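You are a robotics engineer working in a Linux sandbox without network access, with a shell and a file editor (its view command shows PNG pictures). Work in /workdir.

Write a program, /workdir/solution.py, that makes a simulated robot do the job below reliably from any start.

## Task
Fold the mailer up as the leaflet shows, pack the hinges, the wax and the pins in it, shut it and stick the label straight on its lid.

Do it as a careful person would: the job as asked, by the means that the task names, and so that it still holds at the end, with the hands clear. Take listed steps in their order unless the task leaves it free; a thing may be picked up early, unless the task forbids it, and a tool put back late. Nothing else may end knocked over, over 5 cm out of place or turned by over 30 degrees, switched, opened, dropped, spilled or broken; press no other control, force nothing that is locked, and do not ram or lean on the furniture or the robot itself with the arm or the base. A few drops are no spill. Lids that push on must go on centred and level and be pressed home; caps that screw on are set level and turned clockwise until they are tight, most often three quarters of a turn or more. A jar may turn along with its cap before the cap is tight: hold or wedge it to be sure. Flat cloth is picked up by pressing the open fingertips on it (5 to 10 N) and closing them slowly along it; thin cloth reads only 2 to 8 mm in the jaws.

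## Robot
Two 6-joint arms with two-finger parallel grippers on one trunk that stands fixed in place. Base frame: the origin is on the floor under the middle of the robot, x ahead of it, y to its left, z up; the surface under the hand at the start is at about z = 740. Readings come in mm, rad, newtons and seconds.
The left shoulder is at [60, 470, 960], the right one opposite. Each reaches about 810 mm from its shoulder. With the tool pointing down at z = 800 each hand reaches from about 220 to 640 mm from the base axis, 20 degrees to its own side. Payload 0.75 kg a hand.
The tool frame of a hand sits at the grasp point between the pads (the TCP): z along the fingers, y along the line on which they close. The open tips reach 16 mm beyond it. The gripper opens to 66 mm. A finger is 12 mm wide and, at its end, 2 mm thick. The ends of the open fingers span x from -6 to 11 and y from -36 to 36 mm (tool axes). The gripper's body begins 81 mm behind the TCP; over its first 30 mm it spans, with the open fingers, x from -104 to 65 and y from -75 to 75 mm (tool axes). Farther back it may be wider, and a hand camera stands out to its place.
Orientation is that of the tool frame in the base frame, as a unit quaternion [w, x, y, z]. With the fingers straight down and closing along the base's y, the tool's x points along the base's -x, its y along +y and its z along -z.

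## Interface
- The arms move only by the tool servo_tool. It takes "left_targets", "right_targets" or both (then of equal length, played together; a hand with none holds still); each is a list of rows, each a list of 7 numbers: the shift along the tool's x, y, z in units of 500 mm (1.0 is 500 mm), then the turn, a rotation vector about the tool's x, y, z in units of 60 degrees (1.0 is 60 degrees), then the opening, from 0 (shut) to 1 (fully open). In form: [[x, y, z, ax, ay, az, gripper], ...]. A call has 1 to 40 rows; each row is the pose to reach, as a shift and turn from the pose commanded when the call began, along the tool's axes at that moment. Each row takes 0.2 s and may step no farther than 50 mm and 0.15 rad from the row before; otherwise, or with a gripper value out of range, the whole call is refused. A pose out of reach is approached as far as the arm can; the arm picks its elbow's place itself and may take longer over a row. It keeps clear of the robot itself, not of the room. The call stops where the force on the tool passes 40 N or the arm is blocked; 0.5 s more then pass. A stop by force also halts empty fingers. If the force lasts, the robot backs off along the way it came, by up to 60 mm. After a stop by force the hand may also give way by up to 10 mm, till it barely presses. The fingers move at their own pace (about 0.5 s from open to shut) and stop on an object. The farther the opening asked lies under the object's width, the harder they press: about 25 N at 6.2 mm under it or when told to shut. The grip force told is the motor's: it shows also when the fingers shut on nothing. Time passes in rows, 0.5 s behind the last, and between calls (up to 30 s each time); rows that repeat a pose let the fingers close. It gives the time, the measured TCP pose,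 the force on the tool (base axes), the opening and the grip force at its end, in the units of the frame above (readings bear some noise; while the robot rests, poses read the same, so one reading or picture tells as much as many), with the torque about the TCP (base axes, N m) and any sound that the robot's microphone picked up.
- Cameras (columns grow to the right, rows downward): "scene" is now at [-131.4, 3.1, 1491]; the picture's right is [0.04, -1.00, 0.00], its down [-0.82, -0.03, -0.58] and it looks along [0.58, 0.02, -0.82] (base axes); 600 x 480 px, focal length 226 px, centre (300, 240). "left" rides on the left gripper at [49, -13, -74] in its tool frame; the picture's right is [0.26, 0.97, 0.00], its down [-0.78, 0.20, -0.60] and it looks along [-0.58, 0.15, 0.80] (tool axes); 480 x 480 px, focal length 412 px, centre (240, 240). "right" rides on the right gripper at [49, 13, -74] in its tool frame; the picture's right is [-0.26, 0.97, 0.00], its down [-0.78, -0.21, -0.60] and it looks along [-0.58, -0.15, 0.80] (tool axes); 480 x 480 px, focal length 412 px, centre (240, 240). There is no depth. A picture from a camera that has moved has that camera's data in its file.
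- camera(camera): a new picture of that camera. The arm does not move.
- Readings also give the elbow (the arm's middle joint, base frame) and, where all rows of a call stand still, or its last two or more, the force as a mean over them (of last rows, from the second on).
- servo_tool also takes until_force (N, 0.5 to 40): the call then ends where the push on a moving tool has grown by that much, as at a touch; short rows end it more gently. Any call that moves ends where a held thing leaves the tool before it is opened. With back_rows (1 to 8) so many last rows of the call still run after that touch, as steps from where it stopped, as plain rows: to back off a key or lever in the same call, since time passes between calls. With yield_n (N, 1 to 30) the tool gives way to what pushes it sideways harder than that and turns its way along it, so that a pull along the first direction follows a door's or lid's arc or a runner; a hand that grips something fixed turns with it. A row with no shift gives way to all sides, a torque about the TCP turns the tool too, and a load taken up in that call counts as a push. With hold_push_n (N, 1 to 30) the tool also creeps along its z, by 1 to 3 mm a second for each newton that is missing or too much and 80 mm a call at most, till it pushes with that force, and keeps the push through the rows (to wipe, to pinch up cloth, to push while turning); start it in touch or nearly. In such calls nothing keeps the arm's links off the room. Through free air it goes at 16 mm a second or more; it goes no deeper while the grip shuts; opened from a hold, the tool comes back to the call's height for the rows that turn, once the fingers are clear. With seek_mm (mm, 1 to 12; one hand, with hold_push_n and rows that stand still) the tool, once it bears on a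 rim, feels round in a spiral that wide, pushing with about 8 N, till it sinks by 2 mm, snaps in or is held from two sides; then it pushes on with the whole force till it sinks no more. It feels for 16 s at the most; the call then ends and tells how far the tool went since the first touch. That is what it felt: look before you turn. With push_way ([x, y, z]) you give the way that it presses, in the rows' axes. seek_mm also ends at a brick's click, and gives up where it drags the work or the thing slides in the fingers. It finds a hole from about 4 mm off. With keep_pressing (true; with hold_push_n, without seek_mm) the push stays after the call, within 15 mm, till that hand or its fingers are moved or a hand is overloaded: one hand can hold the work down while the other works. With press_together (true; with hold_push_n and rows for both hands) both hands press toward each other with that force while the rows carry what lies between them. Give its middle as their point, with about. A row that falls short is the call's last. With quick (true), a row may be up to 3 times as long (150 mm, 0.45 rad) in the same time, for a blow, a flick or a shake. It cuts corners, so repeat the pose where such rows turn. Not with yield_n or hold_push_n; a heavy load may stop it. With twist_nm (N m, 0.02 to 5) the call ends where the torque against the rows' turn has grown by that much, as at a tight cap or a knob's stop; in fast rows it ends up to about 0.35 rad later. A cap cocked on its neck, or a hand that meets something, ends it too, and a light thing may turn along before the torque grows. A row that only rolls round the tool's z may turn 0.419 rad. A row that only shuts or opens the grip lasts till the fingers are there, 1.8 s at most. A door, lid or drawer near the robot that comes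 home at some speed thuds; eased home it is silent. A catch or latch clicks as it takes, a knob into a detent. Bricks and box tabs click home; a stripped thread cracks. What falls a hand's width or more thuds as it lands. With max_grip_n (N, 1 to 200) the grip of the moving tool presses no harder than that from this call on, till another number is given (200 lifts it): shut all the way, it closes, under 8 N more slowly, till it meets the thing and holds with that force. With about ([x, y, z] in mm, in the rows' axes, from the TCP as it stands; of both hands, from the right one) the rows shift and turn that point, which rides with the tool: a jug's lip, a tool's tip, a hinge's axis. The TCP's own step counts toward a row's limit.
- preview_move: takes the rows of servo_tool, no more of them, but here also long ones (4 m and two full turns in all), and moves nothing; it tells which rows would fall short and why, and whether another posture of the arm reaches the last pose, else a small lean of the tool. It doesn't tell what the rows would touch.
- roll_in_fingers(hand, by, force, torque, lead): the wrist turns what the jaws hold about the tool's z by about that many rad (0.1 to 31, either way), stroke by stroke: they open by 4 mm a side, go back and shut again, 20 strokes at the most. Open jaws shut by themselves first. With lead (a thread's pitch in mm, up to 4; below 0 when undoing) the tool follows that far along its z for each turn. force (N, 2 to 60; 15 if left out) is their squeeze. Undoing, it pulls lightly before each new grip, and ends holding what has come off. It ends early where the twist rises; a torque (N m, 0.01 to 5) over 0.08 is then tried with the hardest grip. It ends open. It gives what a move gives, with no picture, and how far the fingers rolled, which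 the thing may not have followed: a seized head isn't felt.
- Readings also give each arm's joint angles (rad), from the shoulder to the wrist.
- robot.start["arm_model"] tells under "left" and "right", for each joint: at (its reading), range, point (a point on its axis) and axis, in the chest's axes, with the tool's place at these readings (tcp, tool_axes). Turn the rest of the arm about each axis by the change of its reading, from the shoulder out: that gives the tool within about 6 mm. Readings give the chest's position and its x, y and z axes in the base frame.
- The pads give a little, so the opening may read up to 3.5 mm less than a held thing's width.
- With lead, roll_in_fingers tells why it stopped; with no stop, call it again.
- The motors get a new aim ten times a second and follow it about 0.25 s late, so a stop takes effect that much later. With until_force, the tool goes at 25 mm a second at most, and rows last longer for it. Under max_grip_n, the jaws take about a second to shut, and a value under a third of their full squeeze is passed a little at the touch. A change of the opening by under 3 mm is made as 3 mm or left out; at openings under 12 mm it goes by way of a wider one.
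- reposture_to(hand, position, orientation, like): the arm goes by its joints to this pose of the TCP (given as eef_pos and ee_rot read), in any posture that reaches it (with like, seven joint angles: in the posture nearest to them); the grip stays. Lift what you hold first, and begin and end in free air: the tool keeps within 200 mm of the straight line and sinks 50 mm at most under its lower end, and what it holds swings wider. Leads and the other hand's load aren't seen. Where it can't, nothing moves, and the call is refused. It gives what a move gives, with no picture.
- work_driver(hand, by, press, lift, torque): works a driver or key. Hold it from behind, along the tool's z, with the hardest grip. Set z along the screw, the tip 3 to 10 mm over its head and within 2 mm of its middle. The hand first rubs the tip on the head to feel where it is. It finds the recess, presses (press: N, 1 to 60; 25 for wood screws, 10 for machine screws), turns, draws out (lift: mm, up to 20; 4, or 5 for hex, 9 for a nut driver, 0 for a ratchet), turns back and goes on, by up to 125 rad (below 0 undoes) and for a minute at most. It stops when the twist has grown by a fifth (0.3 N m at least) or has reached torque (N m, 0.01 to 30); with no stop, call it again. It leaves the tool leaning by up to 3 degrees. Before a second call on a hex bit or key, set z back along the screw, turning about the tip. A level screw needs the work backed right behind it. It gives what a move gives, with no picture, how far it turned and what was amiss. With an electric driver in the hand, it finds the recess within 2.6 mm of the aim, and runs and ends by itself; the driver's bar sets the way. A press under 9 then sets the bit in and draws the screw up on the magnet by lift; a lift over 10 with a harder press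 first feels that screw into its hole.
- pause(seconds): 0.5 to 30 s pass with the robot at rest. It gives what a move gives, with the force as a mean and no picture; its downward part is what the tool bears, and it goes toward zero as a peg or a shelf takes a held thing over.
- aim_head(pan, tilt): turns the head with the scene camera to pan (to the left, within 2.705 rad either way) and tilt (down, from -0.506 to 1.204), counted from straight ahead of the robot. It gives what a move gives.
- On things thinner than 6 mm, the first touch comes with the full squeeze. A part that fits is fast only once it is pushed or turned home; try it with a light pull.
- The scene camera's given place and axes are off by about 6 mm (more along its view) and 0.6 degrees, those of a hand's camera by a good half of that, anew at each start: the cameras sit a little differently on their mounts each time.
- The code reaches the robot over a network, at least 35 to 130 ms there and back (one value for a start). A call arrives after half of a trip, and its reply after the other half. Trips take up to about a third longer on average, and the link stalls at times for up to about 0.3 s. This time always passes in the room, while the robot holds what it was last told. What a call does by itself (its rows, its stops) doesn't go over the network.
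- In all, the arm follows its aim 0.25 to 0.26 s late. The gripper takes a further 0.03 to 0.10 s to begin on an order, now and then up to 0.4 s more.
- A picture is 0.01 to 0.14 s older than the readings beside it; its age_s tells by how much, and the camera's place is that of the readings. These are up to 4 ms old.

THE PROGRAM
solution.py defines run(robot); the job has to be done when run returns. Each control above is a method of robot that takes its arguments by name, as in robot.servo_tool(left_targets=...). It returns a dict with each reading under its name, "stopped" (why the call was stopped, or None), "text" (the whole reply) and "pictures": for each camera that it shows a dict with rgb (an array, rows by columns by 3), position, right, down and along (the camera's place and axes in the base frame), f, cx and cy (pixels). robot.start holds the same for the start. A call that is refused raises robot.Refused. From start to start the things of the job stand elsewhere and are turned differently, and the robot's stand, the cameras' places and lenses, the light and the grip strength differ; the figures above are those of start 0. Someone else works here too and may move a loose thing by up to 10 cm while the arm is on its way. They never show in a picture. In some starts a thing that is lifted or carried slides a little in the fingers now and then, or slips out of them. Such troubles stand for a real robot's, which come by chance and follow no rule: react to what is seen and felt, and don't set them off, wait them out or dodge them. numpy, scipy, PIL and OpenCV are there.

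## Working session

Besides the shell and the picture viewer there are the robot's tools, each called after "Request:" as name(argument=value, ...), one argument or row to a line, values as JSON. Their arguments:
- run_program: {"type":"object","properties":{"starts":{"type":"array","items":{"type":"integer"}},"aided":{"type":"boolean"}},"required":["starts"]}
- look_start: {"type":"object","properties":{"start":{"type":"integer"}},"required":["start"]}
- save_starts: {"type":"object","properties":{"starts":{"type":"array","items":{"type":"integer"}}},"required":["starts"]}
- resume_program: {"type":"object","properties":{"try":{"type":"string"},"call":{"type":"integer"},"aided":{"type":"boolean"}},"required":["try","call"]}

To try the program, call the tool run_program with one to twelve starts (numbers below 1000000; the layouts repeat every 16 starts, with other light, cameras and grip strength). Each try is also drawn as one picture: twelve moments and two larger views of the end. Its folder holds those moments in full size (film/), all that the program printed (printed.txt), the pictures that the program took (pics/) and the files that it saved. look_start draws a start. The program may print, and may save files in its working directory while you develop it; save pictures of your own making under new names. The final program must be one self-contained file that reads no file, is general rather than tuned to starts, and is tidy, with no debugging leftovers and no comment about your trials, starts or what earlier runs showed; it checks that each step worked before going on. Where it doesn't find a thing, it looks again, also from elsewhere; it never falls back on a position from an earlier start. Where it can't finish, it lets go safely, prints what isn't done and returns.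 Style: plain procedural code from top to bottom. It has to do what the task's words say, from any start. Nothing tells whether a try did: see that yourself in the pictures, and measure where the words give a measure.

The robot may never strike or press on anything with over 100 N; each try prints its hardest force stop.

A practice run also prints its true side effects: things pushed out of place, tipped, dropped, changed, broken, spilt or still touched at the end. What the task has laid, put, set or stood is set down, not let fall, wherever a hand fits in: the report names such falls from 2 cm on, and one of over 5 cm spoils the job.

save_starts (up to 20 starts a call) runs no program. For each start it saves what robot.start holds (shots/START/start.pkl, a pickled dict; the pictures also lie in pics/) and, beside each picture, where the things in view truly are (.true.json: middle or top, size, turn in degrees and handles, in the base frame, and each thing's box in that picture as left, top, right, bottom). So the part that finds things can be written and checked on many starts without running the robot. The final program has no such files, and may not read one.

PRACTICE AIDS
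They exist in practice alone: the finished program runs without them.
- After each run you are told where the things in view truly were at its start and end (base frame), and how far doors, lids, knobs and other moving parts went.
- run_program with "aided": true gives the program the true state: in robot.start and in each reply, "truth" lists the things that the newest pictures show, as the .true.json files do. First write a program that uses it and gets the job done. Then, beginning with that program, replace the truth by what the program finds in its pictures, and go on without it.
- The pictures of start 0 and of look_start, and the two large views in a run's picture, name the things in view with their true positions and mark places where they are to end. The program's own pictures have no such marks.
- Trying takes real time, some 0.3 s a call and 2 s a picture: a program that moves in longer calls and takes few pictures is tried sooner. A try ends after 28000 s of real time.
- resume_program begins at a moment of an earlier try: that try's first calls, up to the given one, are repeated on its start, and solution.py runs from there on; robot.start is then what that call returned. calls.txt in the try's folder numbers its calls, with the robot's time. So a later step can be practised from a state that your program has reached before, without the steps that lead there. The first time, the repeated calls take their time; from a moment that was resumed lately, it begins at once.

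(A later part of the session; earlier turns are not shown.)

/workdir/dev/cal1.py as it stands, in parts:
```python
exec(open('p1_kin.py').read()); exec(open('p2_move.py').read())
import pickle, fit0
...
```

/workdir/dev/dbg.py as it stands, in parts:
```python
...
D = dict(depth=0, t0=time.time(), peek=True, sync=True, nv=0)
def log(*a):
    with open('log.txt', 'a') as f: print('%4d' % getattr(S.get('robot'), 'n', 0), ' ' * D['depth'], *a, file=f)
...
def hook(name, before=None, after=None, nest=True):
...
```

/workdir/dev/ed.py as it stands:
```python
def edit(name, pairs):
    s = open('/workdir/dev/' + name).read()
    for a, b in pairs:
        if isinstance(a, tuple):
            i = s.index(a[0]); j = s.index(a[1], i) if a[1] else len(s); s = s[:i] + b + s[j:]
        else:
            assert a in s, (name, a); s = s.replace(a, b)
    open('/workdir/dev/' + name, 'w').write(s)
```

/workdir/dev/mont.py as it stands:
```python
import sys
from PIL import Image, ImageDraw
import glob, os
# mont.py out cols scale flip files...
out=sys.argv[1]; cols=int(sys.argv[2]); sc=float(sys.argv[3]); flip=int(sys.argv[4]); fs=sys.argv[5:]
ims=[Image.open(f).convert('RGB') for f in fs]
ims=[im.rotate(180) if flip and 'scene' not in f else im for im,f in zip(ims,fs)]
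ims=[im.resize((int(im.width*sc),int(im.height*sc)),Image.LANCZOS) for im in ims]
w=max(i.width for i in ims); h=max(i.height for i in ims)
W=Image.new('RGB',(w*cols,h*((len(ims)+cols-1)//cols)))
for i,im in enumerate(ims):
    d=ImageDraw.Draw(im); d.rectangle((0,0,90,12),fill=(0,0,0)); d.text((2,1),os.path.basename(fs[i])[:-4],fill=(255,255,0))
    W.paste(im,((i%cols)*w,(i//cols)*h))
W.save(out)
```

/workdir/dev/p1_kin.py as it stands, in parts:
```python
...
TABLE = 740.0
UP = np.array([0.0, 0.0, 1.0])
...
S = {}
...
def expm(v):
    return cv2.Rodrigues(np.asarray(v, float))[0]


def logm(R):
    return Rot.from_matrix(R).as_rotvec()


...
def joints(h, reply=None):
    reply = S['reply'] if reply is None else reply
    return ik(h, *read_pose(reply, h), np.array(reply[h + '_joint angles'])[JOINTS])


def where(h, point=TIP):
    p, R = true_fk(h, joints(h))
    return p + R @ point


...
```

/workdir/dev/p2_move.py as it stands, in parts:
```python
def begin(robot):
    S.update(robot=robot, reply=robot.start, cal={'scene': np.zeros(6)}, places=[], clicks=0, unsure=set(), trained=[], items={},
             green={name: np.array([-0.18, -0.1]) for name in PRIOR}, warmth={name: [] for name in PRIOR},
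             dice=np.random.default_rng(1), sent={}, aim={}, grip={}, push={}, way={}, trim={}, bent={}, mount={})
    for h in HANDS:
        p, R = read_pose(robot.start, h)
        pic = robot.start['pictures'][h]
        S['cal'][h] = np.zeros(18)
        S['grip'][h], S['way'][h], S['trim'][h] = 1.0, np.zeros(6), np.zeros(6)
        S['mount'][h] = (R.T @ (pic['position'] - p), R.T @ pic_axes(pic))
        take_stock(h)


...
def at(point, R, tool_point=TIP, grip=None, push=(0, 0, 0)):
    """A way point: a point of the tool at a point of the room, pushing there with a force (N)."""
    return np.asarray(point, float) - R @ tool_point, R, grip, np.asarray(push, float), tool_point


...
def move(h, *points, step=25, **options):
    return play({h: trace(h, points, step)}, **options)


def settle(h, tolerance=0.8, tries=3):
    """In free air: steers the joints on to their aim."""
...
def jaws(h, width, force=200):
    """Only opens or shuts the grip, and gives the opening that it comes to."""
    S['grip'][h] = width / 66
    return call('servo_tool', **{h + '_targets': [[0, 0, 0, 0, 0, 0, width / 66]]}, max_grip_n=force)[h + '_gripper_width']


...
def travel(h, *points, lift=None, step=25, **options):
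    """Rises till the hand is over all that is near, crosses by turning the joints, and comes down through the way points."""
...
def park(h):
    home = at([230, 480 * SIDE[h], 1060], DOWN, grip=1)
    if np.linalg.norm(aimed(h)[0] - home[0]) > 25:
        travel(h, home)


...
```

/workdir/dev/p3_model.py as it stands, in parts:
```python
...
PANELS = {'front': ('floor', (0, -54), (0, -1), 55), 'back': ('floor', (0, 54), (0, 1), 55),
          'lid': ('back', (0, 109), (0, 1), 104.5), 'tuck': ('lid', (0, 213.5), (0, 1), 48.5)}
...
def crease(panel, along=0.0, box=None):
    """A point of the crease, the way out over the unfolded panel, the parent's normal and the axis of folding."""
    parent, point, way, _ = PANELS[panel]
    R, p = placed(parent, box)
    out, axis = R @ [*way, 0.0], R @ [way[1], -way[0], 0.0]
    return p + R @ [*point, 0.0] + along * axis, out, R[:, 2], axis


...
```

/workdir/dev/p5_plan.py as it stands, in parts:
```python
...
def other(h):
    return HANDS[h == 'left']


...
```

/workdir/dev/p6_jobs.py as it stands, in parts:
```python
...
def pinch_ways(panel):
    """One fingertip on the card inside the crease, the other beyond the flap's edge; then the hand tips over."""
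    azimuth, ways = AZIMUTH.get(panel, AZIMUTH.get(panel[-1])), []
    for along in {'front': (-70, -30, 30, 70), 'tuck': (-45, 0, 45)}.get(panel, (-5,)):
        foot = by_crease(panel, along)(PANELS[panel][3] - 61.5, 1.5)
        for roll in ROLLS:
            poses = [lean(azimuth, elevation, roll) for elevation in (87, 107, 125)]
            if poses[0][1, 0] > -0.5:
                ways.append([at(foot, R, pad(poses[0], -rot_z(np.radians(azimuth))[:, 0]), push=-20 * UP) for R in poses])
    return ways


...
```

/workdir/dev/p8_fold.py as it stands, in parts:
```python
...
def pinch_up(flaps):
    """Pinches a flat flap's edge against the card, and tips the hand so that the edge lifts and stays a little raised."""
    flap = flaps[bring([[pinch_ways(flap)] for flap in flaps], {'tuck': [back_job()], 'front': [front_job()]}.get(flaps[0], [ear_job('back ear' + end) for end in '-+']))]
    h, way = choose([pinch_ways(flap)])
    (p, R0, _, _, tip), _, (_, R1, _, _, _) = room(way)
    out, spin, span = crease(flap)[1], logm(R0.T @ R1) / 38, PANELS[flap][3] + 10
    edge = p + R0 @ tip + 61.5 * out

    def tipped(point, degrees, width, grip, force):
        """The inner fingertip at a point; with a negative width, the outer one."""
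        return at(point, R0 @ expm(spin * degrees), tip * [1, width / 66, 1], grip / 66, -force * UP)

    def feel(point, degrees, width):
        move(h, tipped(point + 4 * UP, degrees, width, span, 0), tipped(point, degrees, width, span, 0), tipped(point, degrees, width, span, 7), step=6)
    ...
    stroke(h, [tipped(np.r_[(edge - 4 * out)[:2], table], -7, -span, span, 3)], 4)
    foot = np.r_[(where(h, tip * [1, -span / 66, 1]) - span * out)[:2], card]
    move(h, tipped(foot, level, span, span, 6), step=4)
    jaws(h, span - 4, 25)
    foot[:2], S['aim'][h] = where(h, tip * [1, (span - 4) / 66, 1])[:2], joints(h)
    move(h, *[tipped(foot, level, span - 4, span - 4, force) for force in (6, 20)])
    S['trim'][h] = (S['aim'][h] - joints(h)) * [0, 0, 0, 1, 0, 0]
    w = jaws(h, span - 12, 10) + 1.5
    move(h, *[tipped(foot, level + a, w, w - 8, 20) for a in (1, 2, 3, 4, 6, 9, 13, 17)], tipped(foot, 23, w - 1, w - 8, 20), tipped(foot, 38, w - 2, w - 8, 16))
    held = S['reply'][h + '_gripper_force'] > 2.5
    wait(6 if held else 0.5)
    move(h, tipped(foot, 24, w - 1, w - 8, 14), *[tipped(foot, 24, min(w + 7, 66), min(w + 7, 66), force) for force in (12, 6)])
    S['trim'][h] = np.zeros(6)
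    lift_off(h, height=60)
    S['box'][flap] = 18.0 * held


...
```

Request:
run_program(
  starts=[35,36,38,41,45,46,47,40],
  aided=true,
)

```text
start 35: the program ran to its end; ended at 841 s after 361 calls; force stops 2, the hardest at 50 N; side effects: parcel label is still touched; picture: runs/115_start35/film.png
truly, at the start (base frame, mm): mailer middle [448.0, 137.0, 741.0], turned 110.0 degrees; hinges middle [300.0, 553.0, 753.0], turned 128.0 degrees; mailer inside top [444.0, 136.0, 743.0], turned 110.0 degrees; wax middle [636.0, 245.0, 750.0], turned -154.0 degrees; pins middle [385.0, 406.0, 752.0], turned -34.0 degrees; label middle [379.0, -279.0, 815.0], turned -61.0 degrees; mailer left lid wing middle [332.0, -18.0, 741.0], turned to 0.0 degrees (shut 90.0, open 0.0); mailer left back ear middle [413.0, -1.0, 741.0], turned to 0.0 degrees (shut 90.0, open 0.0); mailer lid middle [296.0, 83.0, 741.0], turned to -0.0 degrees (shut 90.0, open 0.0); mailer back wall middle [371.0, 110.0, 741.0], turned to -0.0 degrees (shut 90.0, open 0.0); mailer left outer wall middle [491.0, 19.0, 741.0], turned to -0.0 degrees (shut 90.0, open 0.0); mailer tuck flap middle [224.0, 57.0, 741.0], turned to -0.0 degrees (shut 90.0, open 0.0); mailer left wall top middle [501.0, -10.0, 741.0], turned to 0.0 degrees (shut 90.0, open 0.0); mailer left inner wall middle [511.0, -39.0, 741.0], turned to 0.0 degrees (shut 90.0, open 0.0); mailer right inner wall middle [385.0, 314.0, 741.0], turned to 0.0 degrees (shut 90.0, open 0.0); mailer right wall top middle [395.0, 285.0, 741.0], turned to 0.0 degrees (shut 90.0, open 0.0)
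truly, at the end (base frame, mm): mailer middle [363.0, 99.0, 742.0], turned -120.0 degrees; hinges middle [300.0, 553.0, 753.0], turned 128.0 degrees; mailer inside top [367.0, 97.0, 743.0], turned -120.0 degrees; wax middle [501.0, 643.0, 750.0], turned 166.0 degrees; pins middle [396.0, 645.0, 752.0], turned 1.0 degrees; label middle [389.0, -279.0, 893.0], turned -60.0 degrees; label feeder middle [424.0, -255.0, 777.0], turned -60.0 degrees; mailer right lid wing middle [452.0, -74.0, 742.0], turned to 0.0 degrees (shut 90.0, open 0.0); mailer right back ear middle [375.0, -44.0, 742.0], turned to 0.0 degrees (shut 90.0, open 0.0); mailer right inner wall middle [271.0, -64.0, 742.0], turned to 0.0 degrees (shut 90.0, open 0.0); mailer right wall top middle [286.0, -38.0, 742.0], turned to 0.2 degrees (shut 90.0, open 0.0); mailer right outer wall middle [301.0, -11.0, 742.0], turned to 0.1 degrees (shut 90.0, open 0.0); mailer tuck flap middle [569.0, -18.0, 750.0], turned to 19.8 degrees (shut 90.0, open 0.0); mailer lid middle [504.0, 19.0, 742.0], turned to -0.0 degrees (shut 90.0, open 0.0); mailer back wall middle [434.0, 59.0, 742.0], turned to 0.0 degrees (shut 90.0, open 0.0); mailer left front ear middle [352.0, 241.0, 746.0], turned to 0.0 degrees (shut 90.0, open 0.0)
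truly, parts that move: mailer left lid wing turns from 90 (shut) to 0 (open) degrees: 0 at the start, -0.1 to 0.1 on the way, 0.1 at the end; mailer left back ear turns from 90 (shut) to 0 (open) degrees: 0 at the start, 0 to 0 on the way, 0 at the end; mailer lid turns from 90 (shut) to 0 (open) degrees: -0 at the start, -0 to 0.1 on the way, -0 at the end; mailer back wall turns from 90 (shut) to 0 (open) degrees: -0 at the start, -0 to -0 on the way, 0 at the end; mailer left outer wall turns from 90 (shut) to 0 (open) degrees: -0 at the start, -0 to 0.1 on the way, 0.1 at the end; mailer tuck flap turns from 90 (shut) to 0 (open) degrees: -0 at the start, -0 to 39.5 on the way, 19.8 at the end; mailer left wall top turns from 90 (shut) to 0 (open) degrees: 0 at the start, 0 to 0.3 on the way, 0.3 at the end; mailer left inner wall turns from 90 (shut) to 0 (open) degrees: 0 at the start, 0 to 0 on the way, -0 at the end

start 36: the program ran to its end; ended at 578 s after 235 calls; force stops 2, the hardest at 40 N; side effects: parcel label is still touched; picture: runs/115_start36/film.png
truly, at the start (base frame, mm): mailer middle [399.0, -9.0, 741.0], turned -4.0 degrees; hinges middle [354.0, 420.0, 753.0], turned -125.0 degrees; mailer inside top [400.0, -5.0, 743.0], turned -4.0 degrees; wax middle [537.0, 419.0, 750.0], turned 21.0 degrees; pins middle [606.0, 245.0, 752.0], turned -73.0 degrees; label middle [392.0, -232.0, 815.0], turned -113.0 degrees; mailer tuck flap middle [416.0, 228.0, 741.0], turned to -0.0 degrees (shut 90.0, open 0.0); mailer left front ear middle [276.0, -81.0, 741.0], turned to -0.0 degrees (shut 90.0, open 0.0); mailer left outer wall middle [274.0, 0.0, 741.0], turned to -0.0 degrees (shut 90.0, open 0.0);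 mailer left wall top middle [243.0, 2.0, 741.0], turned to 0.0 degrees (shut 90.0, open 0.0); mailer left inner wall middle [213.0, 4.0, 741.0], turned to 0.0 degrees (shut 90.0, open 0.0); mailer front wall middle [394.0, -90.0, 741.0], turned to 0.0 degrees (shut 90.0, open 0.0); mailer left back ear middle [287.0, 79.0, 741.0], turned to 0.0 degrees (shut 90.0, open 0.0); mailer lid middle [411.0, 152.0, 741.0], turned to -0.0 degrees (shut 90.0, open 0.0); mailer left lid wing middle [304.0, 160.0, 741.0], turned to 0.0 degrees (shut 90.0, open 0.0); mailer back wall middle [405.0, 73.0, 741.0], turned to -0.0 degrees (shut 90.0, open 0.0)
truly, at the end (base frame, mm): mailer middle [393.0, 5.0, 742.0], turned 18.0 degrees; hinges middle [396.0, 621.0, 753.0], turned 180.0 degrees; mailer inside top [392.0, 9.0, 743.0], turned 18.0 degrees; wax middle [525.0, 626.0, 750.0], turned 0.0 degrees; pins middle [395.0, 525.0, 752.0], turned -179.0 degrees; label middle [400.0, -238.0, 892.0], turned -111.0 degrees; label feeder middle [436.0, -251.0, 777.0], turned -113.0 degrees; mailer left front ear middle [306.0, -108.0, 742.0], turned to 0.0 degrees (shut 90.0, open 0.0); mailer front wall middle [418.0, -72.0, 742.0], turned to 0.0 degrees (shut 90.0, open 0.0); mailer left outer wall middle [273.0, -34.0, 742.0], turned to 0.0 degrees (shut 90.0, open 0.0); mailer left wall top middle [244.0, -44.0, 742.0], turned to 0.0 degrees (shut 90.0, open 0.0); mailer left inner wall middle [215.0, -53.0, 742.0], turned to 0.0 degrees (shut 90.0, open 0.0); mailer right front ear middle [531.0, -33.0, 742.0], turned to 0.0 degrees (shut 90.0, open 0.0); mailer left back ear middle [255.0, 44.0, 742.0], turned to 0.0 degrees (shut 90.0, open 0.0); mailer right outer wall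 middle [513.0, 45.0, 742.0], turned to 0.0 degrees (shut 90.0, open 0.0); mailer back wall middle [367.0, 83.0, 742.0], turned to -0.0 degrees (shut 90.0, open 0.0)
truly, parts that move: mailer tuck flap turns from 90 (shut) to 0 (open) degrees: -0 at the start, -0 to 0.1 on the way, 0.1 at the end; mailer left front ear turns from 90 (shut) to 0 (open) degrees: -0 at the start, -0 to -0 on the way, 0 at the end; mailer left outer wall turns from 90 (shut) to 0 (open) degrees: -0 at the start, -0 to -0 on the way, 0 at the end; mailer left wall top turns from 90 (shut) to 0 (open) degrees: 0 at the start, 0 to 0 on the way, 0 at the end; mailer left inner wall turns from 90 (shut) to 0 (open) degrees: 0 at the start, 0 to 0 on the way, 0 at the end; mailer front wall turns from 90 (shut) to 0 (open) degrees: 0 at the start, 0 to 0 on the way, 0 at the end; mailer left back ear turns from 90 (shut) to 0 (open) degrees: 0 at the start, 0 to 0 on the way, 0 at the end; mailer lid turns from 90 (shut) to 0 (open) degrees: -0 at the start, -0 to -0 on the way, -0 at the end

start 38: the program ran to its end; ended at 757 s after 297 calls; force stops 3, the hardest at 44 N; side effects: parcel label is still touched; picture: runs/115_start38/film.png
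truly, at the start (base frame, mm): mailer middle [355.0, 154.0, 741.0], turned -102.0 degrees; hinges middle [371.0, 436.0, 753.0], turned -55.0 degrees; mailer inside top [359.0, 153.0, 743.0], turned -102.0 degrees; wax middle [602.0, 279.0, 750.0], turned -65.0 degrees; pins middle [589.0, 411.0, 752.0], turned -58.0 degrees; label middle [395.0, -213.0, 815.0], turned -122.0 degrees; mailer right front ear middle [252.0, 55.0, 741.0], turned to -0.0 degrees (shut 90.0, open 0.0); mailer right outer wall middle [329.0, 31.0, 741.0], turned to -0.0 degrees (shut 90.0, open 0.0); mailer right wall top middle [323.0, 1.0, 741.0], turned to 0.0 degrees (shut 90.0, open 0.0); mailer right inner wall middle [317.0, -29.0, 741.0], turned to 0.0 degrees (shut 90.0, open 0.0); mailer right back ear middle [409.0, 22.0, 741.0], turned to 0.0 degrees (shut 90.0, open 0.0); mailer front wall middle [276.0, 171.0, 741.0], turned to 0.0 degrees (shut 90.0, open 0.0); mailer back wall middle [435.0, 137.0, 741.0], turned to -0.0 degrees (shut 90.0, open 0.0); mailer right lid wing middle [492.0, 16.0, 741.0], turned to 0.0 degrees (shut 90.0, open 0.0); mailer lid middle [513.0, 121.0, 741.0], turned to -0.0 degrees (shut 90.0, open 0.0); mailer left front ear middle [301.0, 287.0, 741.0], turned to -0.0 degrees (shut 90.0, open 0.0)
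truly, at the end (base frame, mm): mailer middle [394.0, 34.0, 742.0], turned 23.0 degrees; hinges middle [403.0, 649.0, 753.0], turned 0.0 degrees; mailer inside top [393.0, 37.0, 743.0], turned 23.0 degrees; wax middle [522.0, 654.0, 750.0], turned 0.0 degrees; pins middle [284.0, 648.0, 752.0], turned -180.0 degrees; label middle [402.0, -220.0, 900.0], turned -120.0 degrees; label feeder middle [435.0, -239.0, 777.0], turned -122.0 degrees; mailer left front ear middle [316.0, -86.0, 742.0], turned to 0.0 degrees (shut 90.0, open 0.0); mailer front wall middle [425.0, -41.0, 742.0], turned to -0.0 degrees (shut 90.0, open 0.0); mailer left outer wall middle [278.0, -15.0, 742.0], turned to 0.0 degrees (shut 90.0, open 0.0); mailer left wall top middle [249.0, -27.0, 742.0], turned to 0.0 degrees (shut 90.0, open 0.0); mailer left inner wall middle [221.0, -38.0, 742.0], turned to 0.0 degrees (shut 90.0, open 0.0); mailer right front ear middle [534.0, 5.0, 742.0], turned to 0.0 degrees (shut 90.0, open 0.0); mailer left back ear middle [254.0, 62.0, 742.0], turned to 0.0 degrees (shut 90.0, open 0.0); mailer back wall middle [363.0, 109.0, 742.0], turned to -0.0 degrees (shut 90.0, open 0.0); mailer right outer wall middle [511.0, 82.0, 742.0], turned to 0.0 degrees (shut 90.0, open 0.0)
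truly, parts that move: mailer right front ear turns from 90 (shut) to 0 (open) degrees: -0 at the start, -0 to -0 on the way, 0 at the end; mailer right outer wall turns from 90 (shut) to 0 (open) degrees: -0 at the start, -0 to -0 on the way, 0 at the end; mailer right wall top turns from 90 (shut) to 0 (open) degrees: 0 at the start, 0 to 0.2 on the way, 0.2 at the end; mailer right inner wall turns from 90 (shut) to 0 (open) degrees: 0 at the start, 0 to 0 on the way, -0 at the end; mailer right back ear turns from 90 (shut) to 0 (open) degrees: 0 at the start, 0 to 0.1 on the way, 0.1 at the end; mailer front wall turns from 90 (shut) to 0 (open) degrees: 0 at the start, 0 to 0 on the way, -0 at the end; mailer back wall turns from 90 (shut) to 0 (open) degrees: -0 at the start, -0 to -0 on the way, -0 at the end; mailer right lid wing turns from 90 (shut) to 0 (open) degrees: 0 at the start, 0 to 0 on the way, 0 at the end

start 41: the program ran to its end; ended at 463 s after 184 calls; force stops 2, the hardest at 46 N; side effects: parcel label is still touched; picture: runs/115_start41/film.png
truly, at the start (base frame, mm): mailer middle [417.0, 105.0, 741.0], turned 42.0 degrees; hinges middle [267.0, 508.0, 753.0], turned 62.0 degrees; mailer inside top [415.0, 108.0, 743.0], turned 42.0 degrees; wax middle [584.0, 463.0, 750.0], turned -83.0 degrees; pins middle [488.0, 398.0, 752.0], turned 18.0 degrees; label middle [400.0, -210.0, 815.0], turned -74.0 degrees; mailer right lid wing middle [387.0, 297.0, 741.0], turned to 0.0 degrees (shut 90.0, open 0.0); mailer tuck flap middle [257.0, 281.0, 741.0], turned to -0.0 degrees (shut 90.0, open 0.0); mailer left inner wall middle [279.0, -21.0, 741.0], turned to 0.0 degrees (shut 90.0, open 0.0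); mailer left wall top middle [302.0, -1.0, 741.0], turned to 0.0 degrees (shut 90.0, open 0.0); mailer left outer wall middle [324.0, 20.0, 741.0], turned to -0.0 degrees (shut 90.0, open 0.0); mailer lid middle [309.0, 224.0, 741.0], turned to -0.0 degrees (shut 90.0, open 0.0); mailer left front ear middle [384.0, -34.0, 741.0], turned to -0.0 degrees (shut 90.0, open 0.0); mailer left back ear middle [276.0, 84.0, 741.0], turned to 0.0 degrees (shut 90.0, open 0.0); mailer right back ear middle [451.0, 244.0, 741.0], turned to 0.0 degrees (shut 90.0, open 0.0); mailer left lid wing middle [229.0, 153.0, 741.0], turned to 0.0 degrees (shut 90.0, open 0.0)
truly, at the end (base frame, mm): mailer middle [418.0, 105.0, 742.0], turned 42.0 degrees; hinges middle [267.0, 508.0, 753.0], turned 62.0 degrees; mailer inside top [415.0, 108.0, 743.0], turned 42.0 degrees; wax middle [404.0, 643.0, 750.0], turned -179.0 degrees; pins middle [317.0, 723.0, 752.0], turned 0.0 degrees; label middle [404.0, -211.0, 898.0], turned -81.0 degrees; label feeder middle [446.0, -196.0, 777.0], turned -74.0 degrees; mailer left front ear middle [384.0, -34.0, 742.0], turned to 0.0 degrees (shut 90.0, open 0.0); mailer left inner wall middle [279.0, -21.0, 742.0], turned to -0.0 degrees (shut 90.0, open 0.0); mailer left wall top middle [302.0, -1.0, 742.0], turned to -0.0 degrees (shut 90.0, open 0.0); mailer left outer wall middle [325.0, 20.0, 742.0], turned to -0.0 degrees (shut 90.0, open 0.0); mailer front wall middle [472.0, 45.0, 742.0], turned to 0.0 degrees (shut 90.0, open 0.0); mailer left back ear middle [276.0, 84.0, 742.0], turned to -0.0 degrees (shut 90.0, open 0.0); mailer back wall middle [363.0, 165.0, 742.0], turned to 0.0 degrees (shut 90.0, open 0.0); mailer right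 front ear middle [559.0, 126.0, 742.0], turned to 0.0 degrees (shut 90.0, open 0.0); mailer tuck flap middle [257.0, 281.0, 742.0], turned to 0.1 degrees (shut 90.0, open 0.0)
truly, parts that move: mailer right lid wing turns from 90 (shut) to 0 (open) degrees: 0 at the start, 0 to 0.1 on the way, 0.1 at the end; mailer tuck flap turns from 90 (shut) to 0 (open) degrees: -0 at the start, -0 to 0.1 on the way, 0.1 at the end; mailer left inner wall turns from 90 (shut) to 0 (open) degrees: 0 at the start, 0 to 0 on the way, -0 at the end; mailer left wall top turns from 90 (shut) to 0 (open) degrees: 0 at the start, 0 to 0 on the way, -0 at the end; mailer left outer wall turns from 90 (shut) to 0 (open) degrees: -0 at the start, -0 to -0 on the way, -0 at the end; mailer lid turns from 90 (shut) to 0 (open) degrees: -0 at the start, -0 to -0 on the way, -0 at the end; mailer left front ear turns from 90 (shut) to 0 (open) degrees: -0 at the start, -0 to -0 on the way, 0 at the end; mailer left back ear turns from 90 (shut) to 0 (open) degrees: 0 at the start, 0 to 0 on the way, -0 at the end

start 45: the program ran to its end; ended at 572 s after 236 calls; force stops 2, the hardest at 46 N; side effects: parcel label is still touched; picture: runs/115_start45/film.png
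truly, at the start (base frame, mm): mailer middle [341.0, 107.0, 741.0], turned -65.0 degrees; hinges middle [354.0, 450.0, 753.0], turned 46.0 degrees; mailer inside top [345.0, 109.0, 743.0], turned -65.0 degrees; wax middle [355.0, 365.0, 750.0], turned 8.0 degrees; pins middle [570.0, 394.0, 752.0], turned -27.0 degrees; label middle [341.0, -252.0, 815.0], turned -78.0 degrees; mailer right front ear middle [318.0, -34.0, 741.0], turned to -0.0 degrees (shut 90.0, open 0.0); mailer front wall middle [267.0, 73.0, 741.0], turned to 0.0 degrees (shut 90.0, open 0.0); mailer right outer wall middle [394.0, -7.0, 741.0], turned to -0.0 degrees (shut 90.0, open 0.0); mailer right wall top middle [407.0, -35.0, 741.0], turned to 0.0 degrees (shut 90.0, open 0.0); mailer right inner wall middle [419.0, -63.0, 741.0], turned to 0.0 degrees (shut 90.0, open 0.0); mailer right back ear middle [463.0, 33.0, 741.0], turned to 0.0 degrees (shut 90.0, open 0.0); mailer back wall middle [415.0, 141.0, 741.0], turned to -0.0 degrees (shut 90.0, open 0.0); mailer left front ear middle [219.0, 181.0, 741.0], turned to -0.0 degrees (shut 90.0, open 0.0); mailer left lid wing middle [444.0, 272.0, 741.0], turned to 0.0 degrees (shut 90.0, open 0.0); mailer left back ear middle [364.0, 248.0, 741.0], turned to 0.0 degrees (shut 90.0, open 0.0)
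truly, at the end (base frame, mm): mailer middle [363.0, 13.0, 742.0], turned 11.0 degrees; hinges middle [401.0, 642.0, 753.0], turned 0.0 degrees; mailer inside top [362.0, 16.0, 743.0], turned 11.0 degrees; wax middle [530.0, 643.0, 750.0], turned 0.0 degrees; pins middle [291.0, 666.0, 752.0], turned -180.0 degrees; label middle [347.0, -250.0, 896.0], turned -75.0 degrees; label feeder middle [388.0, -242.0, 777.0], turned -78.0 degrees; mailer left front ear middle [263.0, -90.0, 742.0], turned to 0.0 degrees (shut 90.0, open 0.0); mailer front wall middle [379.0, -67.0, 742.0], turned to 0.0 degrees (shut 90.0, open 0.0); mailer right front ear middle [495.0, -42.0, 742.0], turned to 0.0 degrees (shut 90.0, open 0.0); mailer left outer wall middle [240.0, -13.0, 742.0], turned to 0.0 degrees (shut 90.0, open 0.0); mailer left wall top middle [209.0, -19.0, 742.0], turned to 0.0 degrees (shut 90.0, open 0.0); mailer left inner wall middle [180.0, -25.0, 742.0], turned to 0.0 degrees (shut 90.0, open 0.0); mailer right outer wall middle [487.0, 38.0, 742.0], turned to 0.0 degrees (shut 90.0, open 0.0); mailer tuck flap middle [316.0, 246.0, 742.0], turned to 0.1 degrees (shut 90.0, open 0.0); mailer right wall top middle [517.0, 44.0, 742.0], turned to 0.0 degrees (shut 90.0, open 0.0)
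truly, parts that move: mailer right front ear turns from 90 (shut) to 0 (open) degrees: -0 at the start, -0.1 to -0 on the way, 0 at the end; mailer front wall turns from 90 (shut) to 0 (open) degrees: 0 at the start, -0.1 to 0 on the way, 0 at the end; mailer right outer wall turns from 90 (shut) to 0 (open) degrees: -0 at the start, -0 to -0 on the way, 0 at the end; mailer right wall top turns from 90 (shut) to 0 (open) degrees: 0 at the start, 0 to 0 on the way, 0 at the end; mailer right inner wall turns from 90 (shut) to 0 (open) degrees: 0 at the start, 0 to 0 on the way, 0 at the end; mailer right back ear turns from 90 (shut) to 0 (open) degrees: 0 at the start, 0 to 0.1 on the way, 0.1 at the end; mailer back wall turns from 90 (shut) to 0 (open) degrees: -0 at the start, -0 to -0 on the way, 0 at the end; mailer left front ear turns from 90 (shut) to 0 (open) degrees: -0 at the start, -0 to -0 on the way, 0 at the end

start 46: the program ran to its end; ended at 581 s after 242 calls; force stops 0; side effects: parcel label is still touched; picture: runs/115_start46/film.png
truly, at the start (base frame, mm): mailer middle [289.0, 159.0, 741.0], turned -90.0 degrees; hinges middle [263.0, 447.0, 753.0], turned -173.0 degrees; mailer inside top [293.0, 159.0, 743.0], turned -90.0 degrees; wax middle [607.0, 330.0, 750.0], turned 83.0 degrees; pins middle [437.0, 402.0, 752.0], turned -27.0 degrees; label middle [507.0, -191.0, 815.0], turned -53.0 degrees; mailer right outer wall middle [288.0, 33.0, 741.0], turned to -0.0 degrees (shut 90.0, open 0.0); mailer right wall top middle [287.0, 2.0, 741.0], turned to 0.0 degrees (shut 90.0, open 0.0); mailer right inner wall middle [287.0, -29.0, 741.0], turned to 0.0 degrees (shut 90.0, open 0.0); mailer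 right front ear middle [207.0, 41.0, 741.0], turned to -0.0 degrees (shut 90.0, open 0.0); mailer right back ear middle [368.0, 40.0, 741.0], turned to 0.0 degrees (shut 90.0, open 0.0); mailer front wall middle [207.0, 159.0, 741.0], turned to 0.0 degrees (shut 90.0, open 0.0); mailer back wall middle [370.0, 158.0, 741.0], turned to -0.0 degrees (shut 90.0, open 0.0); mailer right lid wing middle [450.0, 50.0, 741.0], turned to 0.0 degrees (shut 90.0, open 0.0); mailer lid middle [450.0, 157.0, 741.0], turned to -0.0 degrees (shut 90.0, open 0.0); mailer left outer wall middle [290.0, 285.0, 741.0], turned to -0.0 degrees (shut 90.0, open 0.0)
truly, at the end (base frame, mm): mailer middle [277.0, 153.0, 742.0], turned -88.0 degrees; hinges middle [402.0, 644.0, 753.0], turned -180.0 degrees; mailer inside top [281.0, 153.0, 743.0], turned -88.0 degrees; wax middle [512.0, 712.0, 750.0], turned 0.0 degrees; pins middle [311.0, 718.0, 752.0], turned -180.0 degrees; label middle [511.0, -188.0, 892.0], turned -54.0 degrees; label feeder middle [546.0, -162.0, 777.0], turned -53.0 degrees; mailer right lid wing middle [443.0, 51.0, 742.0], turned to 0.0 degrees (shut 90.0, open 0.0); mailer right inner wall middle [283.0, -34.0, 742.0], turned to -0.0 degrees (shut 90.0, open 0.0); mailer right back ear middle [361.0, 37.0, 742.0], turned to 0.0 degrees (shut 90.0, open 0.0); mailer right wall top middle [282.0, -4.0, 742.0], turned to -0.0 degrees (shut 90.0, open 0.0); mailer right outer wall middle [281.0, 27.0, 742.0], turned to 0.0 degrees (shut 90.0, open 0.0); mailer left inner wall middle [271.0, 340.0, 742.0], turned to 0.0 degrees (shut 90.0, open 0.0); mailer left wall top middle [272.0, 310.0, 742.0], turned to 0.0 degrees (shut 90.0, open 0.0); mailer tuck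 flap middle [515.0, 160.0, 746.0], turned to 9.8 degrees (shut 90.0, open 0.0); mailer lid middle [439.0, 158.0, 742.0], turned to 0.0 degrees (shut 90.0, open 0.0)
truly, parts that move: mailer right outer wall turns from 90 (shut) to 0 (open) degrees: -0 at the start, -0 to -0 on the way, 0 at the end; mailer right wall top turns from 90 (shut) to 0 (open) degrees: 0 at the start, 0 to 0 on the way, -0 at the end; mailer right inner wall turns from 90 (shut) to 0 (open) degrees: 0 at the start, 0 to 0 on the way, -0 at the end; mailer right front ear turns from 90 (shut) to 0 (open) degrees: -0 at the start, -0 to -0 on the way, 0 at the end; mailer right back ear turns from 90 (shut) to 0 (open) degrees: 0 at the start, 0 to 0 on the way, 0 at the end; mailer front wall turns from 90 (shut) to 0 (open) degrees: 0 at the start, 0 to 0 on the way, 0 at the end; mailer back wall turns from 90 (shut) to 0 (open) degrees: -0 at the start, -0 to -0 on the way, -0 at the end; mailer right lid wing turns from 90 (shut) to 0 (open) degrees: 0 at the start, 0 to 0 on the way, 0 at the end

start 47: the program ran to its end; ended at 950 s after 389 calls; force stops 0; side effects: parcel label is still touched; picture: runs/115_start47/film.png
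truly, at the start (base frame, mm): mailer middle [346.0, 159.0, 741.0], turned -76.0 degrees; hinges middle [369.0, 561.0, 753.0], turned 147.0 degrees; mailer inside top [350.0, 159.0, 743.0], turned -76.0 degrees; wax middle [316.0, 451.0, 750.0], turned 42.0 degrees; pins middle [492.0, 412.0, 752.0], turned -170.0 degrees; label middle [362.0, -245.0, 815.0], turned -95.0 degrees; mailer right front ear middle [297.0, 24.0, 741.0], turned to -0.0 degrees (shut 90.0, open 0.0); mailer right outer wall middle [376.0, 36.0, 741.0], turned to -0.0 degrees (shut 90.0, open 0.0); mailer right wall top middle [384.0, 6.0, 741.0], turned to 0.0 degrees (shut 90.0, open 0.0); mailer right inner wall middle [391.0, -23.0, 741.0], turned to 0.0 degrees (shut 90.0, open 0.0); mailer front wall middle [267.0, 139.0, 741.0], turned to 0.0 degrees (shut 90.0, open 0.0); mailer right back ear middle [452.0, 63.0, 741.0], turned to 0.0 degrees (shut 90.0, open 0.0); mailer back wall middle [426.0, 178.0, 741.0], turned to -0.0 degrees (shut 90.0, open 0.0); mailer left inner wall middle [302.0, 340.0, 741.0], turned to 0.0 degrees (shut 90.0, open 0.0); mailer left front ear middle [240.0, 255.0, 741.0], turned to -0.0 degrees (shut 90.0, open 0.0); mailer right lid wing middle [529.0, 93.0, 741.0], turned to 0.0 degrees (shut 90.0, open 0.0)
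truly, at the end (base frame, mm): mailer middle [441.0, 84.0, 742.0], turned -176.0 degrees; hinges middle [369.0, 561.0, 753.0], turned 147.0 degrees; mailer inside top [441.0, 80.0, 743.0], turned -176.0 degrees; wax middle [409.0, 679.0, 750.0], turned 0.0 degrees; pins middle [300.0, 658.0, 752.0], turned -179.0 degrees; label middle [368.0, -247.0, 897.0], turned -92.0 degrees; label feeder middle [410.0, -250.0, 777.0], turned -95.0 degrees; mailer tuck flap middle [459.0, -152.0, 749.0], turned to 18.6 degrees (shut 90.0, open 0.0); mailer right lid wing middle [346.0, -86.0, 742.0], turned to 0.0 degrees (shut 90.0, open 0.0); mailer lid middle [453.0, -77.0, 742.0], turned to 0.0 degrees (shut 90.0, open 0.0); mailer right back ear middle [329.0, -5.0, 742.0], turned to 0.0 degrees (shut 90.0, open 0.0); mailer left lid wing middle [560.0, -70.0, 742.0], turned to 0.0 degrees (shut 90.0, open 0.0); mailer back wall middle [447.0, 3.0, 742.0], turned to -0.0 degrees (shut 90.0, open 0.0); mailer right outer wall middle [315.0, 75.0, 742.0], turned to 0.0 degrees (shut 90.0, open 0.0); mailer right wall top middle [285.0, 72.0, 742.0], turned to 0.2 degrees (shut 90.0, open 0.0); mailer left back ear middle [565.0, 13.0, 742.0], turned to 0.1 degrees (shut 90.0, open 0.0)
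truly, parts that move: mailer right front ear turns from 90 (shut) to 0 (open) degrees: -0 at the start, -0 to 0.7 on the way, 0.6 at the end; mailer right outer wall turns from 90 (shut) to 0 (open) degrees: -0 at the start, -0 to 0.1 on the way, 0 at the end; mailer right wall top turns from 90 (shut) to 0 (open) degrees: 0 at the start, -0.1 to 1.1 on the way, 0.2 at the end; mailer right inner wall turns from 90 (shut) to 0 (open) degrees: 0 at the start, 0 to 0.4 on the way, 0.2 at the end; mailer front wall turns from 90 (shut) to 0 (open) degrees: 0 at the start, 0 to 43.6 on the way, 18.9 at the end; mailer right back ear turns from 90 (shut) to 0 (open) degrees: 0 at the start, 0 to 0 on the way, 0 at the end; mailer back wall turns from 90 (shut) to 0 (open) degrees: -0 at the start, -0.1 to -0 on the way, -0 at the end; mailer left inner wall turns from 90 (shut) to 0 (open) degrees: 0 at the start, -0.2 to 35.9 on the way, 16.6 at the end

start 40: the program ran to its end; ended at 710 s after 288 calls; force stops 2, the hardest at 44 N; side effects: parcel label is still touched; picture: runs/115_start40/film.png
truly, at the start (base frame, mm): mailer middle [457.0, 205.0, 741.0], turned -54.0 degrees; hinges middle [466.0, 449.0, 753.0], turned -93.0 degrees; mailer inside top [460.0, 207.0, 743.0], turned -54.0 degrees; wax middle [438.0, 547.0, 750.0], turned -149.0 degrees; pins middle [391.0, 452.0, 752.0], turned 157.0 degrees; label middle [513.0, -208.0, 815.0], turned -53.0 degrees; mailer front wall middle [391.0, 157.0, 741.0], turned to 0.0 degrees (shut 90.0, open 0.0); mailer right front ear middle [461.0, 62.0, 741.0], turned to -0.0 degrees (shut 90.0, open 0.0); mailer left front ear middle [323.0, 254.0, 741.0], turned to -0.0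 degrees (shut 90.0, open 0.0); mailer right outer wall middle [530.0, 102.0, 741.0], turned to -0.0 degrees (shut 90.0, open 0.0); mailer left inner wall middle [348.0, 357.0, 741.0], turned to 0.0 degrees (shut 90.0, open 0.0); mailer right wall top middle [548.0, 77.0, 741.0], turned to 0.0 degrees (shut 90.0, open 0.0); mailer left back ear middle [453.0, 348.0, 741.0], turned to 0.0 degrees (shut 90.0, open 0.0); mailer left wall top middle [366.0, 332.0, 741.0], turned to 0.0 degrees (shut 90.0, open 0.0); mailer left outer wall middle [384.0, 307.0, 741.0], turned to -0.0 degrees (shut 90.0, open 0.0); mailer right inner wall middle [566.0, 52.0, 741.0], turned to 0.0 degrees (shut 90.0, open 0.0)
truly, at the end (base frame, mm): mailer middle [444.0, -36.0, 742.0], turned 34.0 degrees; hinges middle [471.0, 718.0, 753.0], turned 180.0 degrees; mailer inside top [442.0, -32.0, 743.0], turned 34.0 degrees; wax middle [438.0, 547.0, 750.0], turned -149.0 degrees; pins middle [390.0, 641.0, 752.0], turned -180.0 degrees; label middle [515.0, -208.0, 898.0], turned -59.0 degrees; label feeder middle [551.0, -179.0, 777.0], turned -53.0 degrees; mailer front wall middle [490.0, -103.0, 742.0], turned to 0.0 degrees (shut 90.0, open 0.0); mailer left front ear middle [391.0, -168.0, 742.0], turned to 0.0 degrees (shut 90.0, open 0.0); mailer left outer wall middle [340.0, -106.0, 742.0], turned to 0.0 degrees (shut 90.0, open 0.0); mailer left wall top middle [314.0, -124.0, 742.0], turned to 0.1 degrees (shut 90.0, open 0.0); mailer right front ear middle [587.0, -35.0, 742.0], turned to 0.0 degrees (shut 90.0, open 0.0); mailer left inner wall middle [289.0, -141.0, 742.0], turned to -0.0 degrees (shut 90.0, open 0.0); mailer back wall middle [398.0, 32.0, 742.0],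 turned to -0.0 degrees (shut 90.0, open 0.0); mailer right outer wall middle [548.0, 35.0, 742.0], turned to 0.0 degrees (shut 90.0, open 0.0); mailer left back ear middle [301.0, -36.0, 742.0], turned to 0.0 degrees (shut 90.0, open 0.0)
truly, parts that move: mailer front wall turns from 90 (shut) to 0 (open) degrees: 0 at the start, 0 to 1.3 on the way, 0 at the end; mailer right front ear turns from 90 (shut) to 0 (open) degrees: -0 at the start, -0 to -0 on the way, 0 at the end; mailer left front ear turns from 90 (shut) to 0 (open) degrees: -0 at the start, -0.1 to 0.8 on the way, 0 at the end; mailer right outer wall turns from 90 (shut) to 0 (open) degrees: -0 at the start, -0 to 0.1 on the way, 0 at the end; mailer left inner wall turns from 90 (shut) to 0 (open) degrees: 0 at the start, 0 to 0 on the way, -0 at the end; mailer right wall top turns from 90 (shut) to 0 (open) degrees: 0 at the start, 0 to 0 on the way, 0 at the end; mailer left back ear turns from 90 (shut) to 0 (open) degrees: 0 at the start, 0 to 0 on the way, 0 at the end; mailer left wall top turns from 90 (shut) to 0 (open) degrees: 0 at the start, 0 to 0.1 on the way, 0.1 at the end
```

```bash
cd /workdir; for s in 35 36 41 46 47; do echo == $s; awk '/PINCH_UP/{p=1} /PEEL/{p=0} p' runs/115_start$s/log.txt | grep -v "out of reach\|route\|slide\|  end\|BACK_OUT\| X move\| by " | sed 's/  */ /g' | cut -c1-170 | head -14; done; grep -h " end \| mid " runs/115_*/log.txt | grep array | sed 's/  */ /g' | cut -c1-120 | grep "[0-9] end"
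```

```text
== 35
 147 PINCH_UP ['tuck'] t=294
 172 seen l [ 0.8 -5.3 -0.3] [0.8, 0.7] (443 70 63) 
 197 seen l [-0.6 -4.1 -0.4] [0.9, 0.8] (402 3 28) 
 210 stroke 7N l e [ 1 10 0] F [-5 24 31] g 62 9 (401 4 28) 
 211 ! stopped in row 2 (left hand): the force on the tool passed its limit at 40 N (the readings are from after the stop); the commanded pose is now the measured one []
 211 X pinch_up stopped in row 2 (left hand): the force on the tool passed its limit at 40 N (the readings are from after the stop); the commanded pose is now the measure
 220 seen l [ 0.2 -4.7 -0.2] [0.8, 0.8] (401 4 28) 
 220 PINCH_UP ['tuck'] t=460
 229 stroke 3N l e [ 1 -3 0] F [-1 -3 0] g 58 0 (404 -5 28) 
 241 seen l [ 0.3 -4.4 -0.1] [0.9, 0.7] (408 -8 28) tuck:20 
 241 PINCH_UP ['front'] t=506
 271 seen l [ 1.2 -4.5 -1. ] [0.7, 0.8] (369 68 -52) tuck:20 
 297 seen l [ 1.7 -4.4 -0.5] [0.8, 0.8] (362 99 -119) tuck:20 
 309 stroke 6N l e [ 1 -6 0] F [ -1 -15 16] g 66 1 (364 98 -119) tuck?20
== 36
 158 PINCH_UP ['tuck'] t=320
 183 seen l [-2.2 -0.5 -0.2] [0.9, 0.9] (393 5 18) 
 188 ! stopped in row 1 (left hand): the force on the tool passed its limit at 40 N (the readings are from after the stop); the commanded pose is now the measured one []
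 188 X together stopped in row 1 (left hand): the force on the tool passed its limit at 40 N (the readings are from after the stop); the commanded pose is now the measure
 188 X stroke stopped in row 1 (left hand): the force on the tool passed its limit at 40 N (the readings are from after the stop); the commanded pose is now the measured 
 188 X pinch_up stopped in row 1 (left hand): the force on the tool passed its limit at 40 N (the readings are from after the stop); the commanded pose is now the measure
 197 seen l [-2.7 -1. -0.2] [0.9, 0.9] (393 5 18) 
 197 PINCH_UP ['tuck'] t=409
 206 ! stopped in row 1 (left hand): the force on the tool passed its limit at 40 N (the readings are from after the stop); the commanded pose is now the measured one []
 206 X together stopped in row 1 (left hand): the force on the tool passed its limit at 40 N (the readings are from after the stop); the commanded pose is now the measure
 206 X stroke stopped in row 1 (left hand): the force on the tool passed its limit at 40 N (the readings are from after the stop); the commanded pose is now the measured 
 206 X pinch_up stopped in row 1 (left hand): the force on the tool passed its limit at 40 N (the readings are from after the stop); the commanded pose is now the measure
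 215 seen l [-2.6 -1.1 -0.1] [0.9, 0.9] (393 5 18) 
 222 label [ 387.4 -233.9 -113.1] (array([-4.6, -1.9]), np.float64(-0.1)) 7
== 41
 132 PINCH_UP ['tuck'] t=281
 141 ! stopped in row 1 (left hand): the force on the tool passed its limit at 43 N (the readings are from after the stop); the commanded pose is now the measured one []
 141 X together stopped in row 1 (left hand): the force on the tool passed its limit at 43 N (the readings are from after the stop); the commanded pose is now the measure
 141 X stroke stopped in row 1 (left hand): the force on the tool passed its limit at 43 N (the readings are from after the stop); the commanded pose is now the measured 
 141 X pinch_up stopped in row 1 (left hand): the force on the tool passed its limit at 43 N (the readings are from after the stop); the commanded pose is now the measure
 150 seen l [-6.4 -0.8 -0. ] [0.8, 0.9] (417 105 42) 
 150 PINCH_UP ['tuck'] t=307
 157 ! stopped in row 1 (left hand): the force on the tool passed its limit at 46 N (the readings are from after the stop); the commanded pose is now the measured one []
 157 X together stopped in row 1 (left hand): the force on the tool passed its limit at 46 N (the readings are from after the stop); the commanded pose is now the measure
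 157 X stroke stopped in row 1 (left hand): the force on the tool passed its limit at 46 N (the readings are from after the stop); the commanded pose is now the measured 
 157 X pinch_up stopped in row 1 (left hand): the force on the tool passed its limit at 46 N (the readings are from after the stop); the commanded pose is now the measure
 166 seen l [-7.2 -1.1 -0.1] [0.8, 1.0] (418 105 42) 
 173 label [ 395. -208.4 -73.4] (array([-5. , 1.6]), np.float64(0.6)) 9
== 46
 180 PINCH_UP ['tuck'] t=357
 190 stroke 3N l e [-3 2 0] F [ 3 6 -1] g 58 1 (286 159 -90) 
 202 seen l [-2.7 -0.8 -0.5] [0.8, 0.9] (284 157 -89) 
 202 PINCH_UP ['tuck'] t=405
 211 stroke 3N l e [0 0 0] F [ 3 5 -1] g 58 0 (279 156 -89) 
 223 seen l [-1.8 -1.6 -0.2] [0.8, 0.7] (277 153 -88) tuck:10 
 228 label [ 505.1 -191.2 -52.7] (array([-1.9, -0.2]), np.float64(0.3)) 8
== 47
 173 PINCH_UP ['tuck'] t=384
 186 stroke 6N l e [2 7 0] F [-8 14 18] g 60 5 (377 -18 -3) 
 200 seen r [-5.7 0.2 -0. ] [0.9, 0.9] (378 -19 -3) tuck:19 
 200 PINCH_UP ['front'] t=444
 208 stroke 6N r e [2 1 0] F [-1 -5 4] g 66 0 (377 -16 -3) tuck?19
 220 seen r [-5.3 0.7 -0.3] [0.9, 0.8] (378 -12 -4) front:8 tuck:19 
 220 PINCH_UP ['front'] t=480
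 232 stroke 6N r e [ 4 -3 0] F [ -1 -12 14] g 66 0 (378 -12 -4) front:8 tuck?19
 246 seen l [-5.4 -0.8 -0.7] [1.0, 0.9] (378 -8 -4) front:19 tuck:19 
 246 PINCH_UP ['inner-', 'inner+'] t=529
 272 seen l [-4.2 -0.7 -0.1] [0.8, 0.9] (411 19 -49) front:19 tuck:19 
 297 seen l [-4.4 -1.7 -0.6] [0.8, 0.8] (413 30 -60) front:19 tuck:19 
 306 stroke 7N l e [-6 0 0] F [-18 -2 23] g 64 6 (414 29 -60) front:19 tuck:19
 318 seen l [-4.8 -2.1 -0.1] [0.9, 0.7] (417 26 -60) front:19 tuck:19 i-:17 
 361 end (array([ 2.6, 10.6, 153. ]), 1, 59, True)
 235 end (array([ -1.2, 13.2, 152. ]), 2, 58, True)
 297 end (array([ -1. , 11.4, 160. ]), 2, 44, True)
 288 end (array([ -5.7, -0.8, 158. ]), -6, 59, True)
 184 end (array([ 5.1, 7.9, 158. ]), -8, 59, True)
 236 end (array([ 0.4, 4.8, 156. ]), 3, 59, True)
 242 end (array([ 1.1, 6.7, 152. ]), -1, 60, True)
 389 end (array([ 0.5, 12.2, 157. ]), 4, 58, True)
```

```bash
cd /workdir/dev; cat > e1.py <<'EOF'
from ed import edit
edit('p8_fold.py', [
(("    out, spin, span = crease(flap)[1]", "    move(h, *[tipped(foot, level + a"),
'''    out, spin, span = crease(flap)[1], logm(R0.T @ R1) / 38, max(PANELS[flap][3] + 7.5, 58)
    foot = p + R0 @ tip + (0, 2, -2, 3.5, -3.5)[S['pinched'].count(flap) % 5] * out
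    S['pinched'].append(flap)

    def tipped(point, degrees, width, grip, force):
        """The inner fingertip at a point; with a negative width, the outer one."""
        return at(point, R0 @ expm(spin * degrees), tip * [1, width / 66, 1], grip / 66, -force * UP)

    def feel(point, degrees, width):
        move(h, *[tipped(point + lift * UP, degrees, width, 66, force) for lift, force in ((4, 0), (0, 0), (0, 6))], step=6)
        height = where(h, tip * [1, width / 66, 1])[2]
        move(h, tipped(point + 4 * UP, degrees, width, 66, 0))
        return height

    park(other(h))
    travel(h, tipped(foot + 72 * out + 5 * UP, -7, -66, 66, 0))
    settle(h)
    table, foot[2] = feel(foot + 72 * out - 3 * UP, -7, -66), feel(foot, 8, 66)
    level = np.clip(2.4 - np.degrees((foot[2] - table) / 66), -3, 3)
    move(h, tipped(foot + 5 * UP, level, 66, 66, 0), step=6)
    settle(h)
    move(h, tipped(foot, level, 66, 66, 0), tipped(foot, level, 66, 66, 6), step=4)
    jaws(h, span, 25)
    foot[:2], S['aim'][h] = where(h, tip * [1, span / 66, 1])[:2], joints(h)
    move(h, *[tipped(foot, level, span, span, force) for force in (6, 20)])
    S['trim'][h] = (S['aim'][h] - joints(h)) * [0, 0, 0, 1, 0, 0]
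    w = jaws(h, span - 8, 10) + 1.5
    note_pinch(level, foot[2], table, w)
''')])
edit('p6_jobs.py', [("(PANELS[panel][3] - 61.5, 1.5)", "(PANELS[panel][3] - 61.5 - (panel == 'front'), 1.5)")])
edit('p2_move.py', [("trained=[], items={},", "trained=[], pinched=[], items={},")])
EOF
python e1.py; cat >> dbg.py <<'EOF'
def note_pinch(level, card, table, w): log('pinch level %.1f card %.1f table %.1f w %.1f g %.1f' % (level, card - TABLE, table - TABLE, w, S['reply'][D.get('by') + '_gripper_force']), np.round(S['reply'][D.get('by') + '_force']))
hook('choose', after=lambda r, job: D.update(by=r[0]), nest=False)
EOF
cd ..; python dev/mont.py m.png 6 0.45 0 $(ls runs/115_start35/shot_*.png | sed -n '1p;3p;4p') $(ls runs/115_start41/shot_*.png | sed -n '1p;3p;4p'); python - <<'EOF'
from PIL import Image
import glob
a = Image.open('/workdir/m.png'); ims = [Image.open(sorted(glob.glob('/workdir/runs/115_start%d/shot_*.png' % n))[-1]).crop((250, 130, 550, 330)) for n in (35, 41, 46, 47)]
b = Image.new('RGB', (a.width, a.height + 200)); b.paste(a, (0, 0))
for i, im in enumerate(ims): b.paste(im, (i * 310, a.height))
b.save('/workdir/m.png')
EOF
```

```text
(no output)
```

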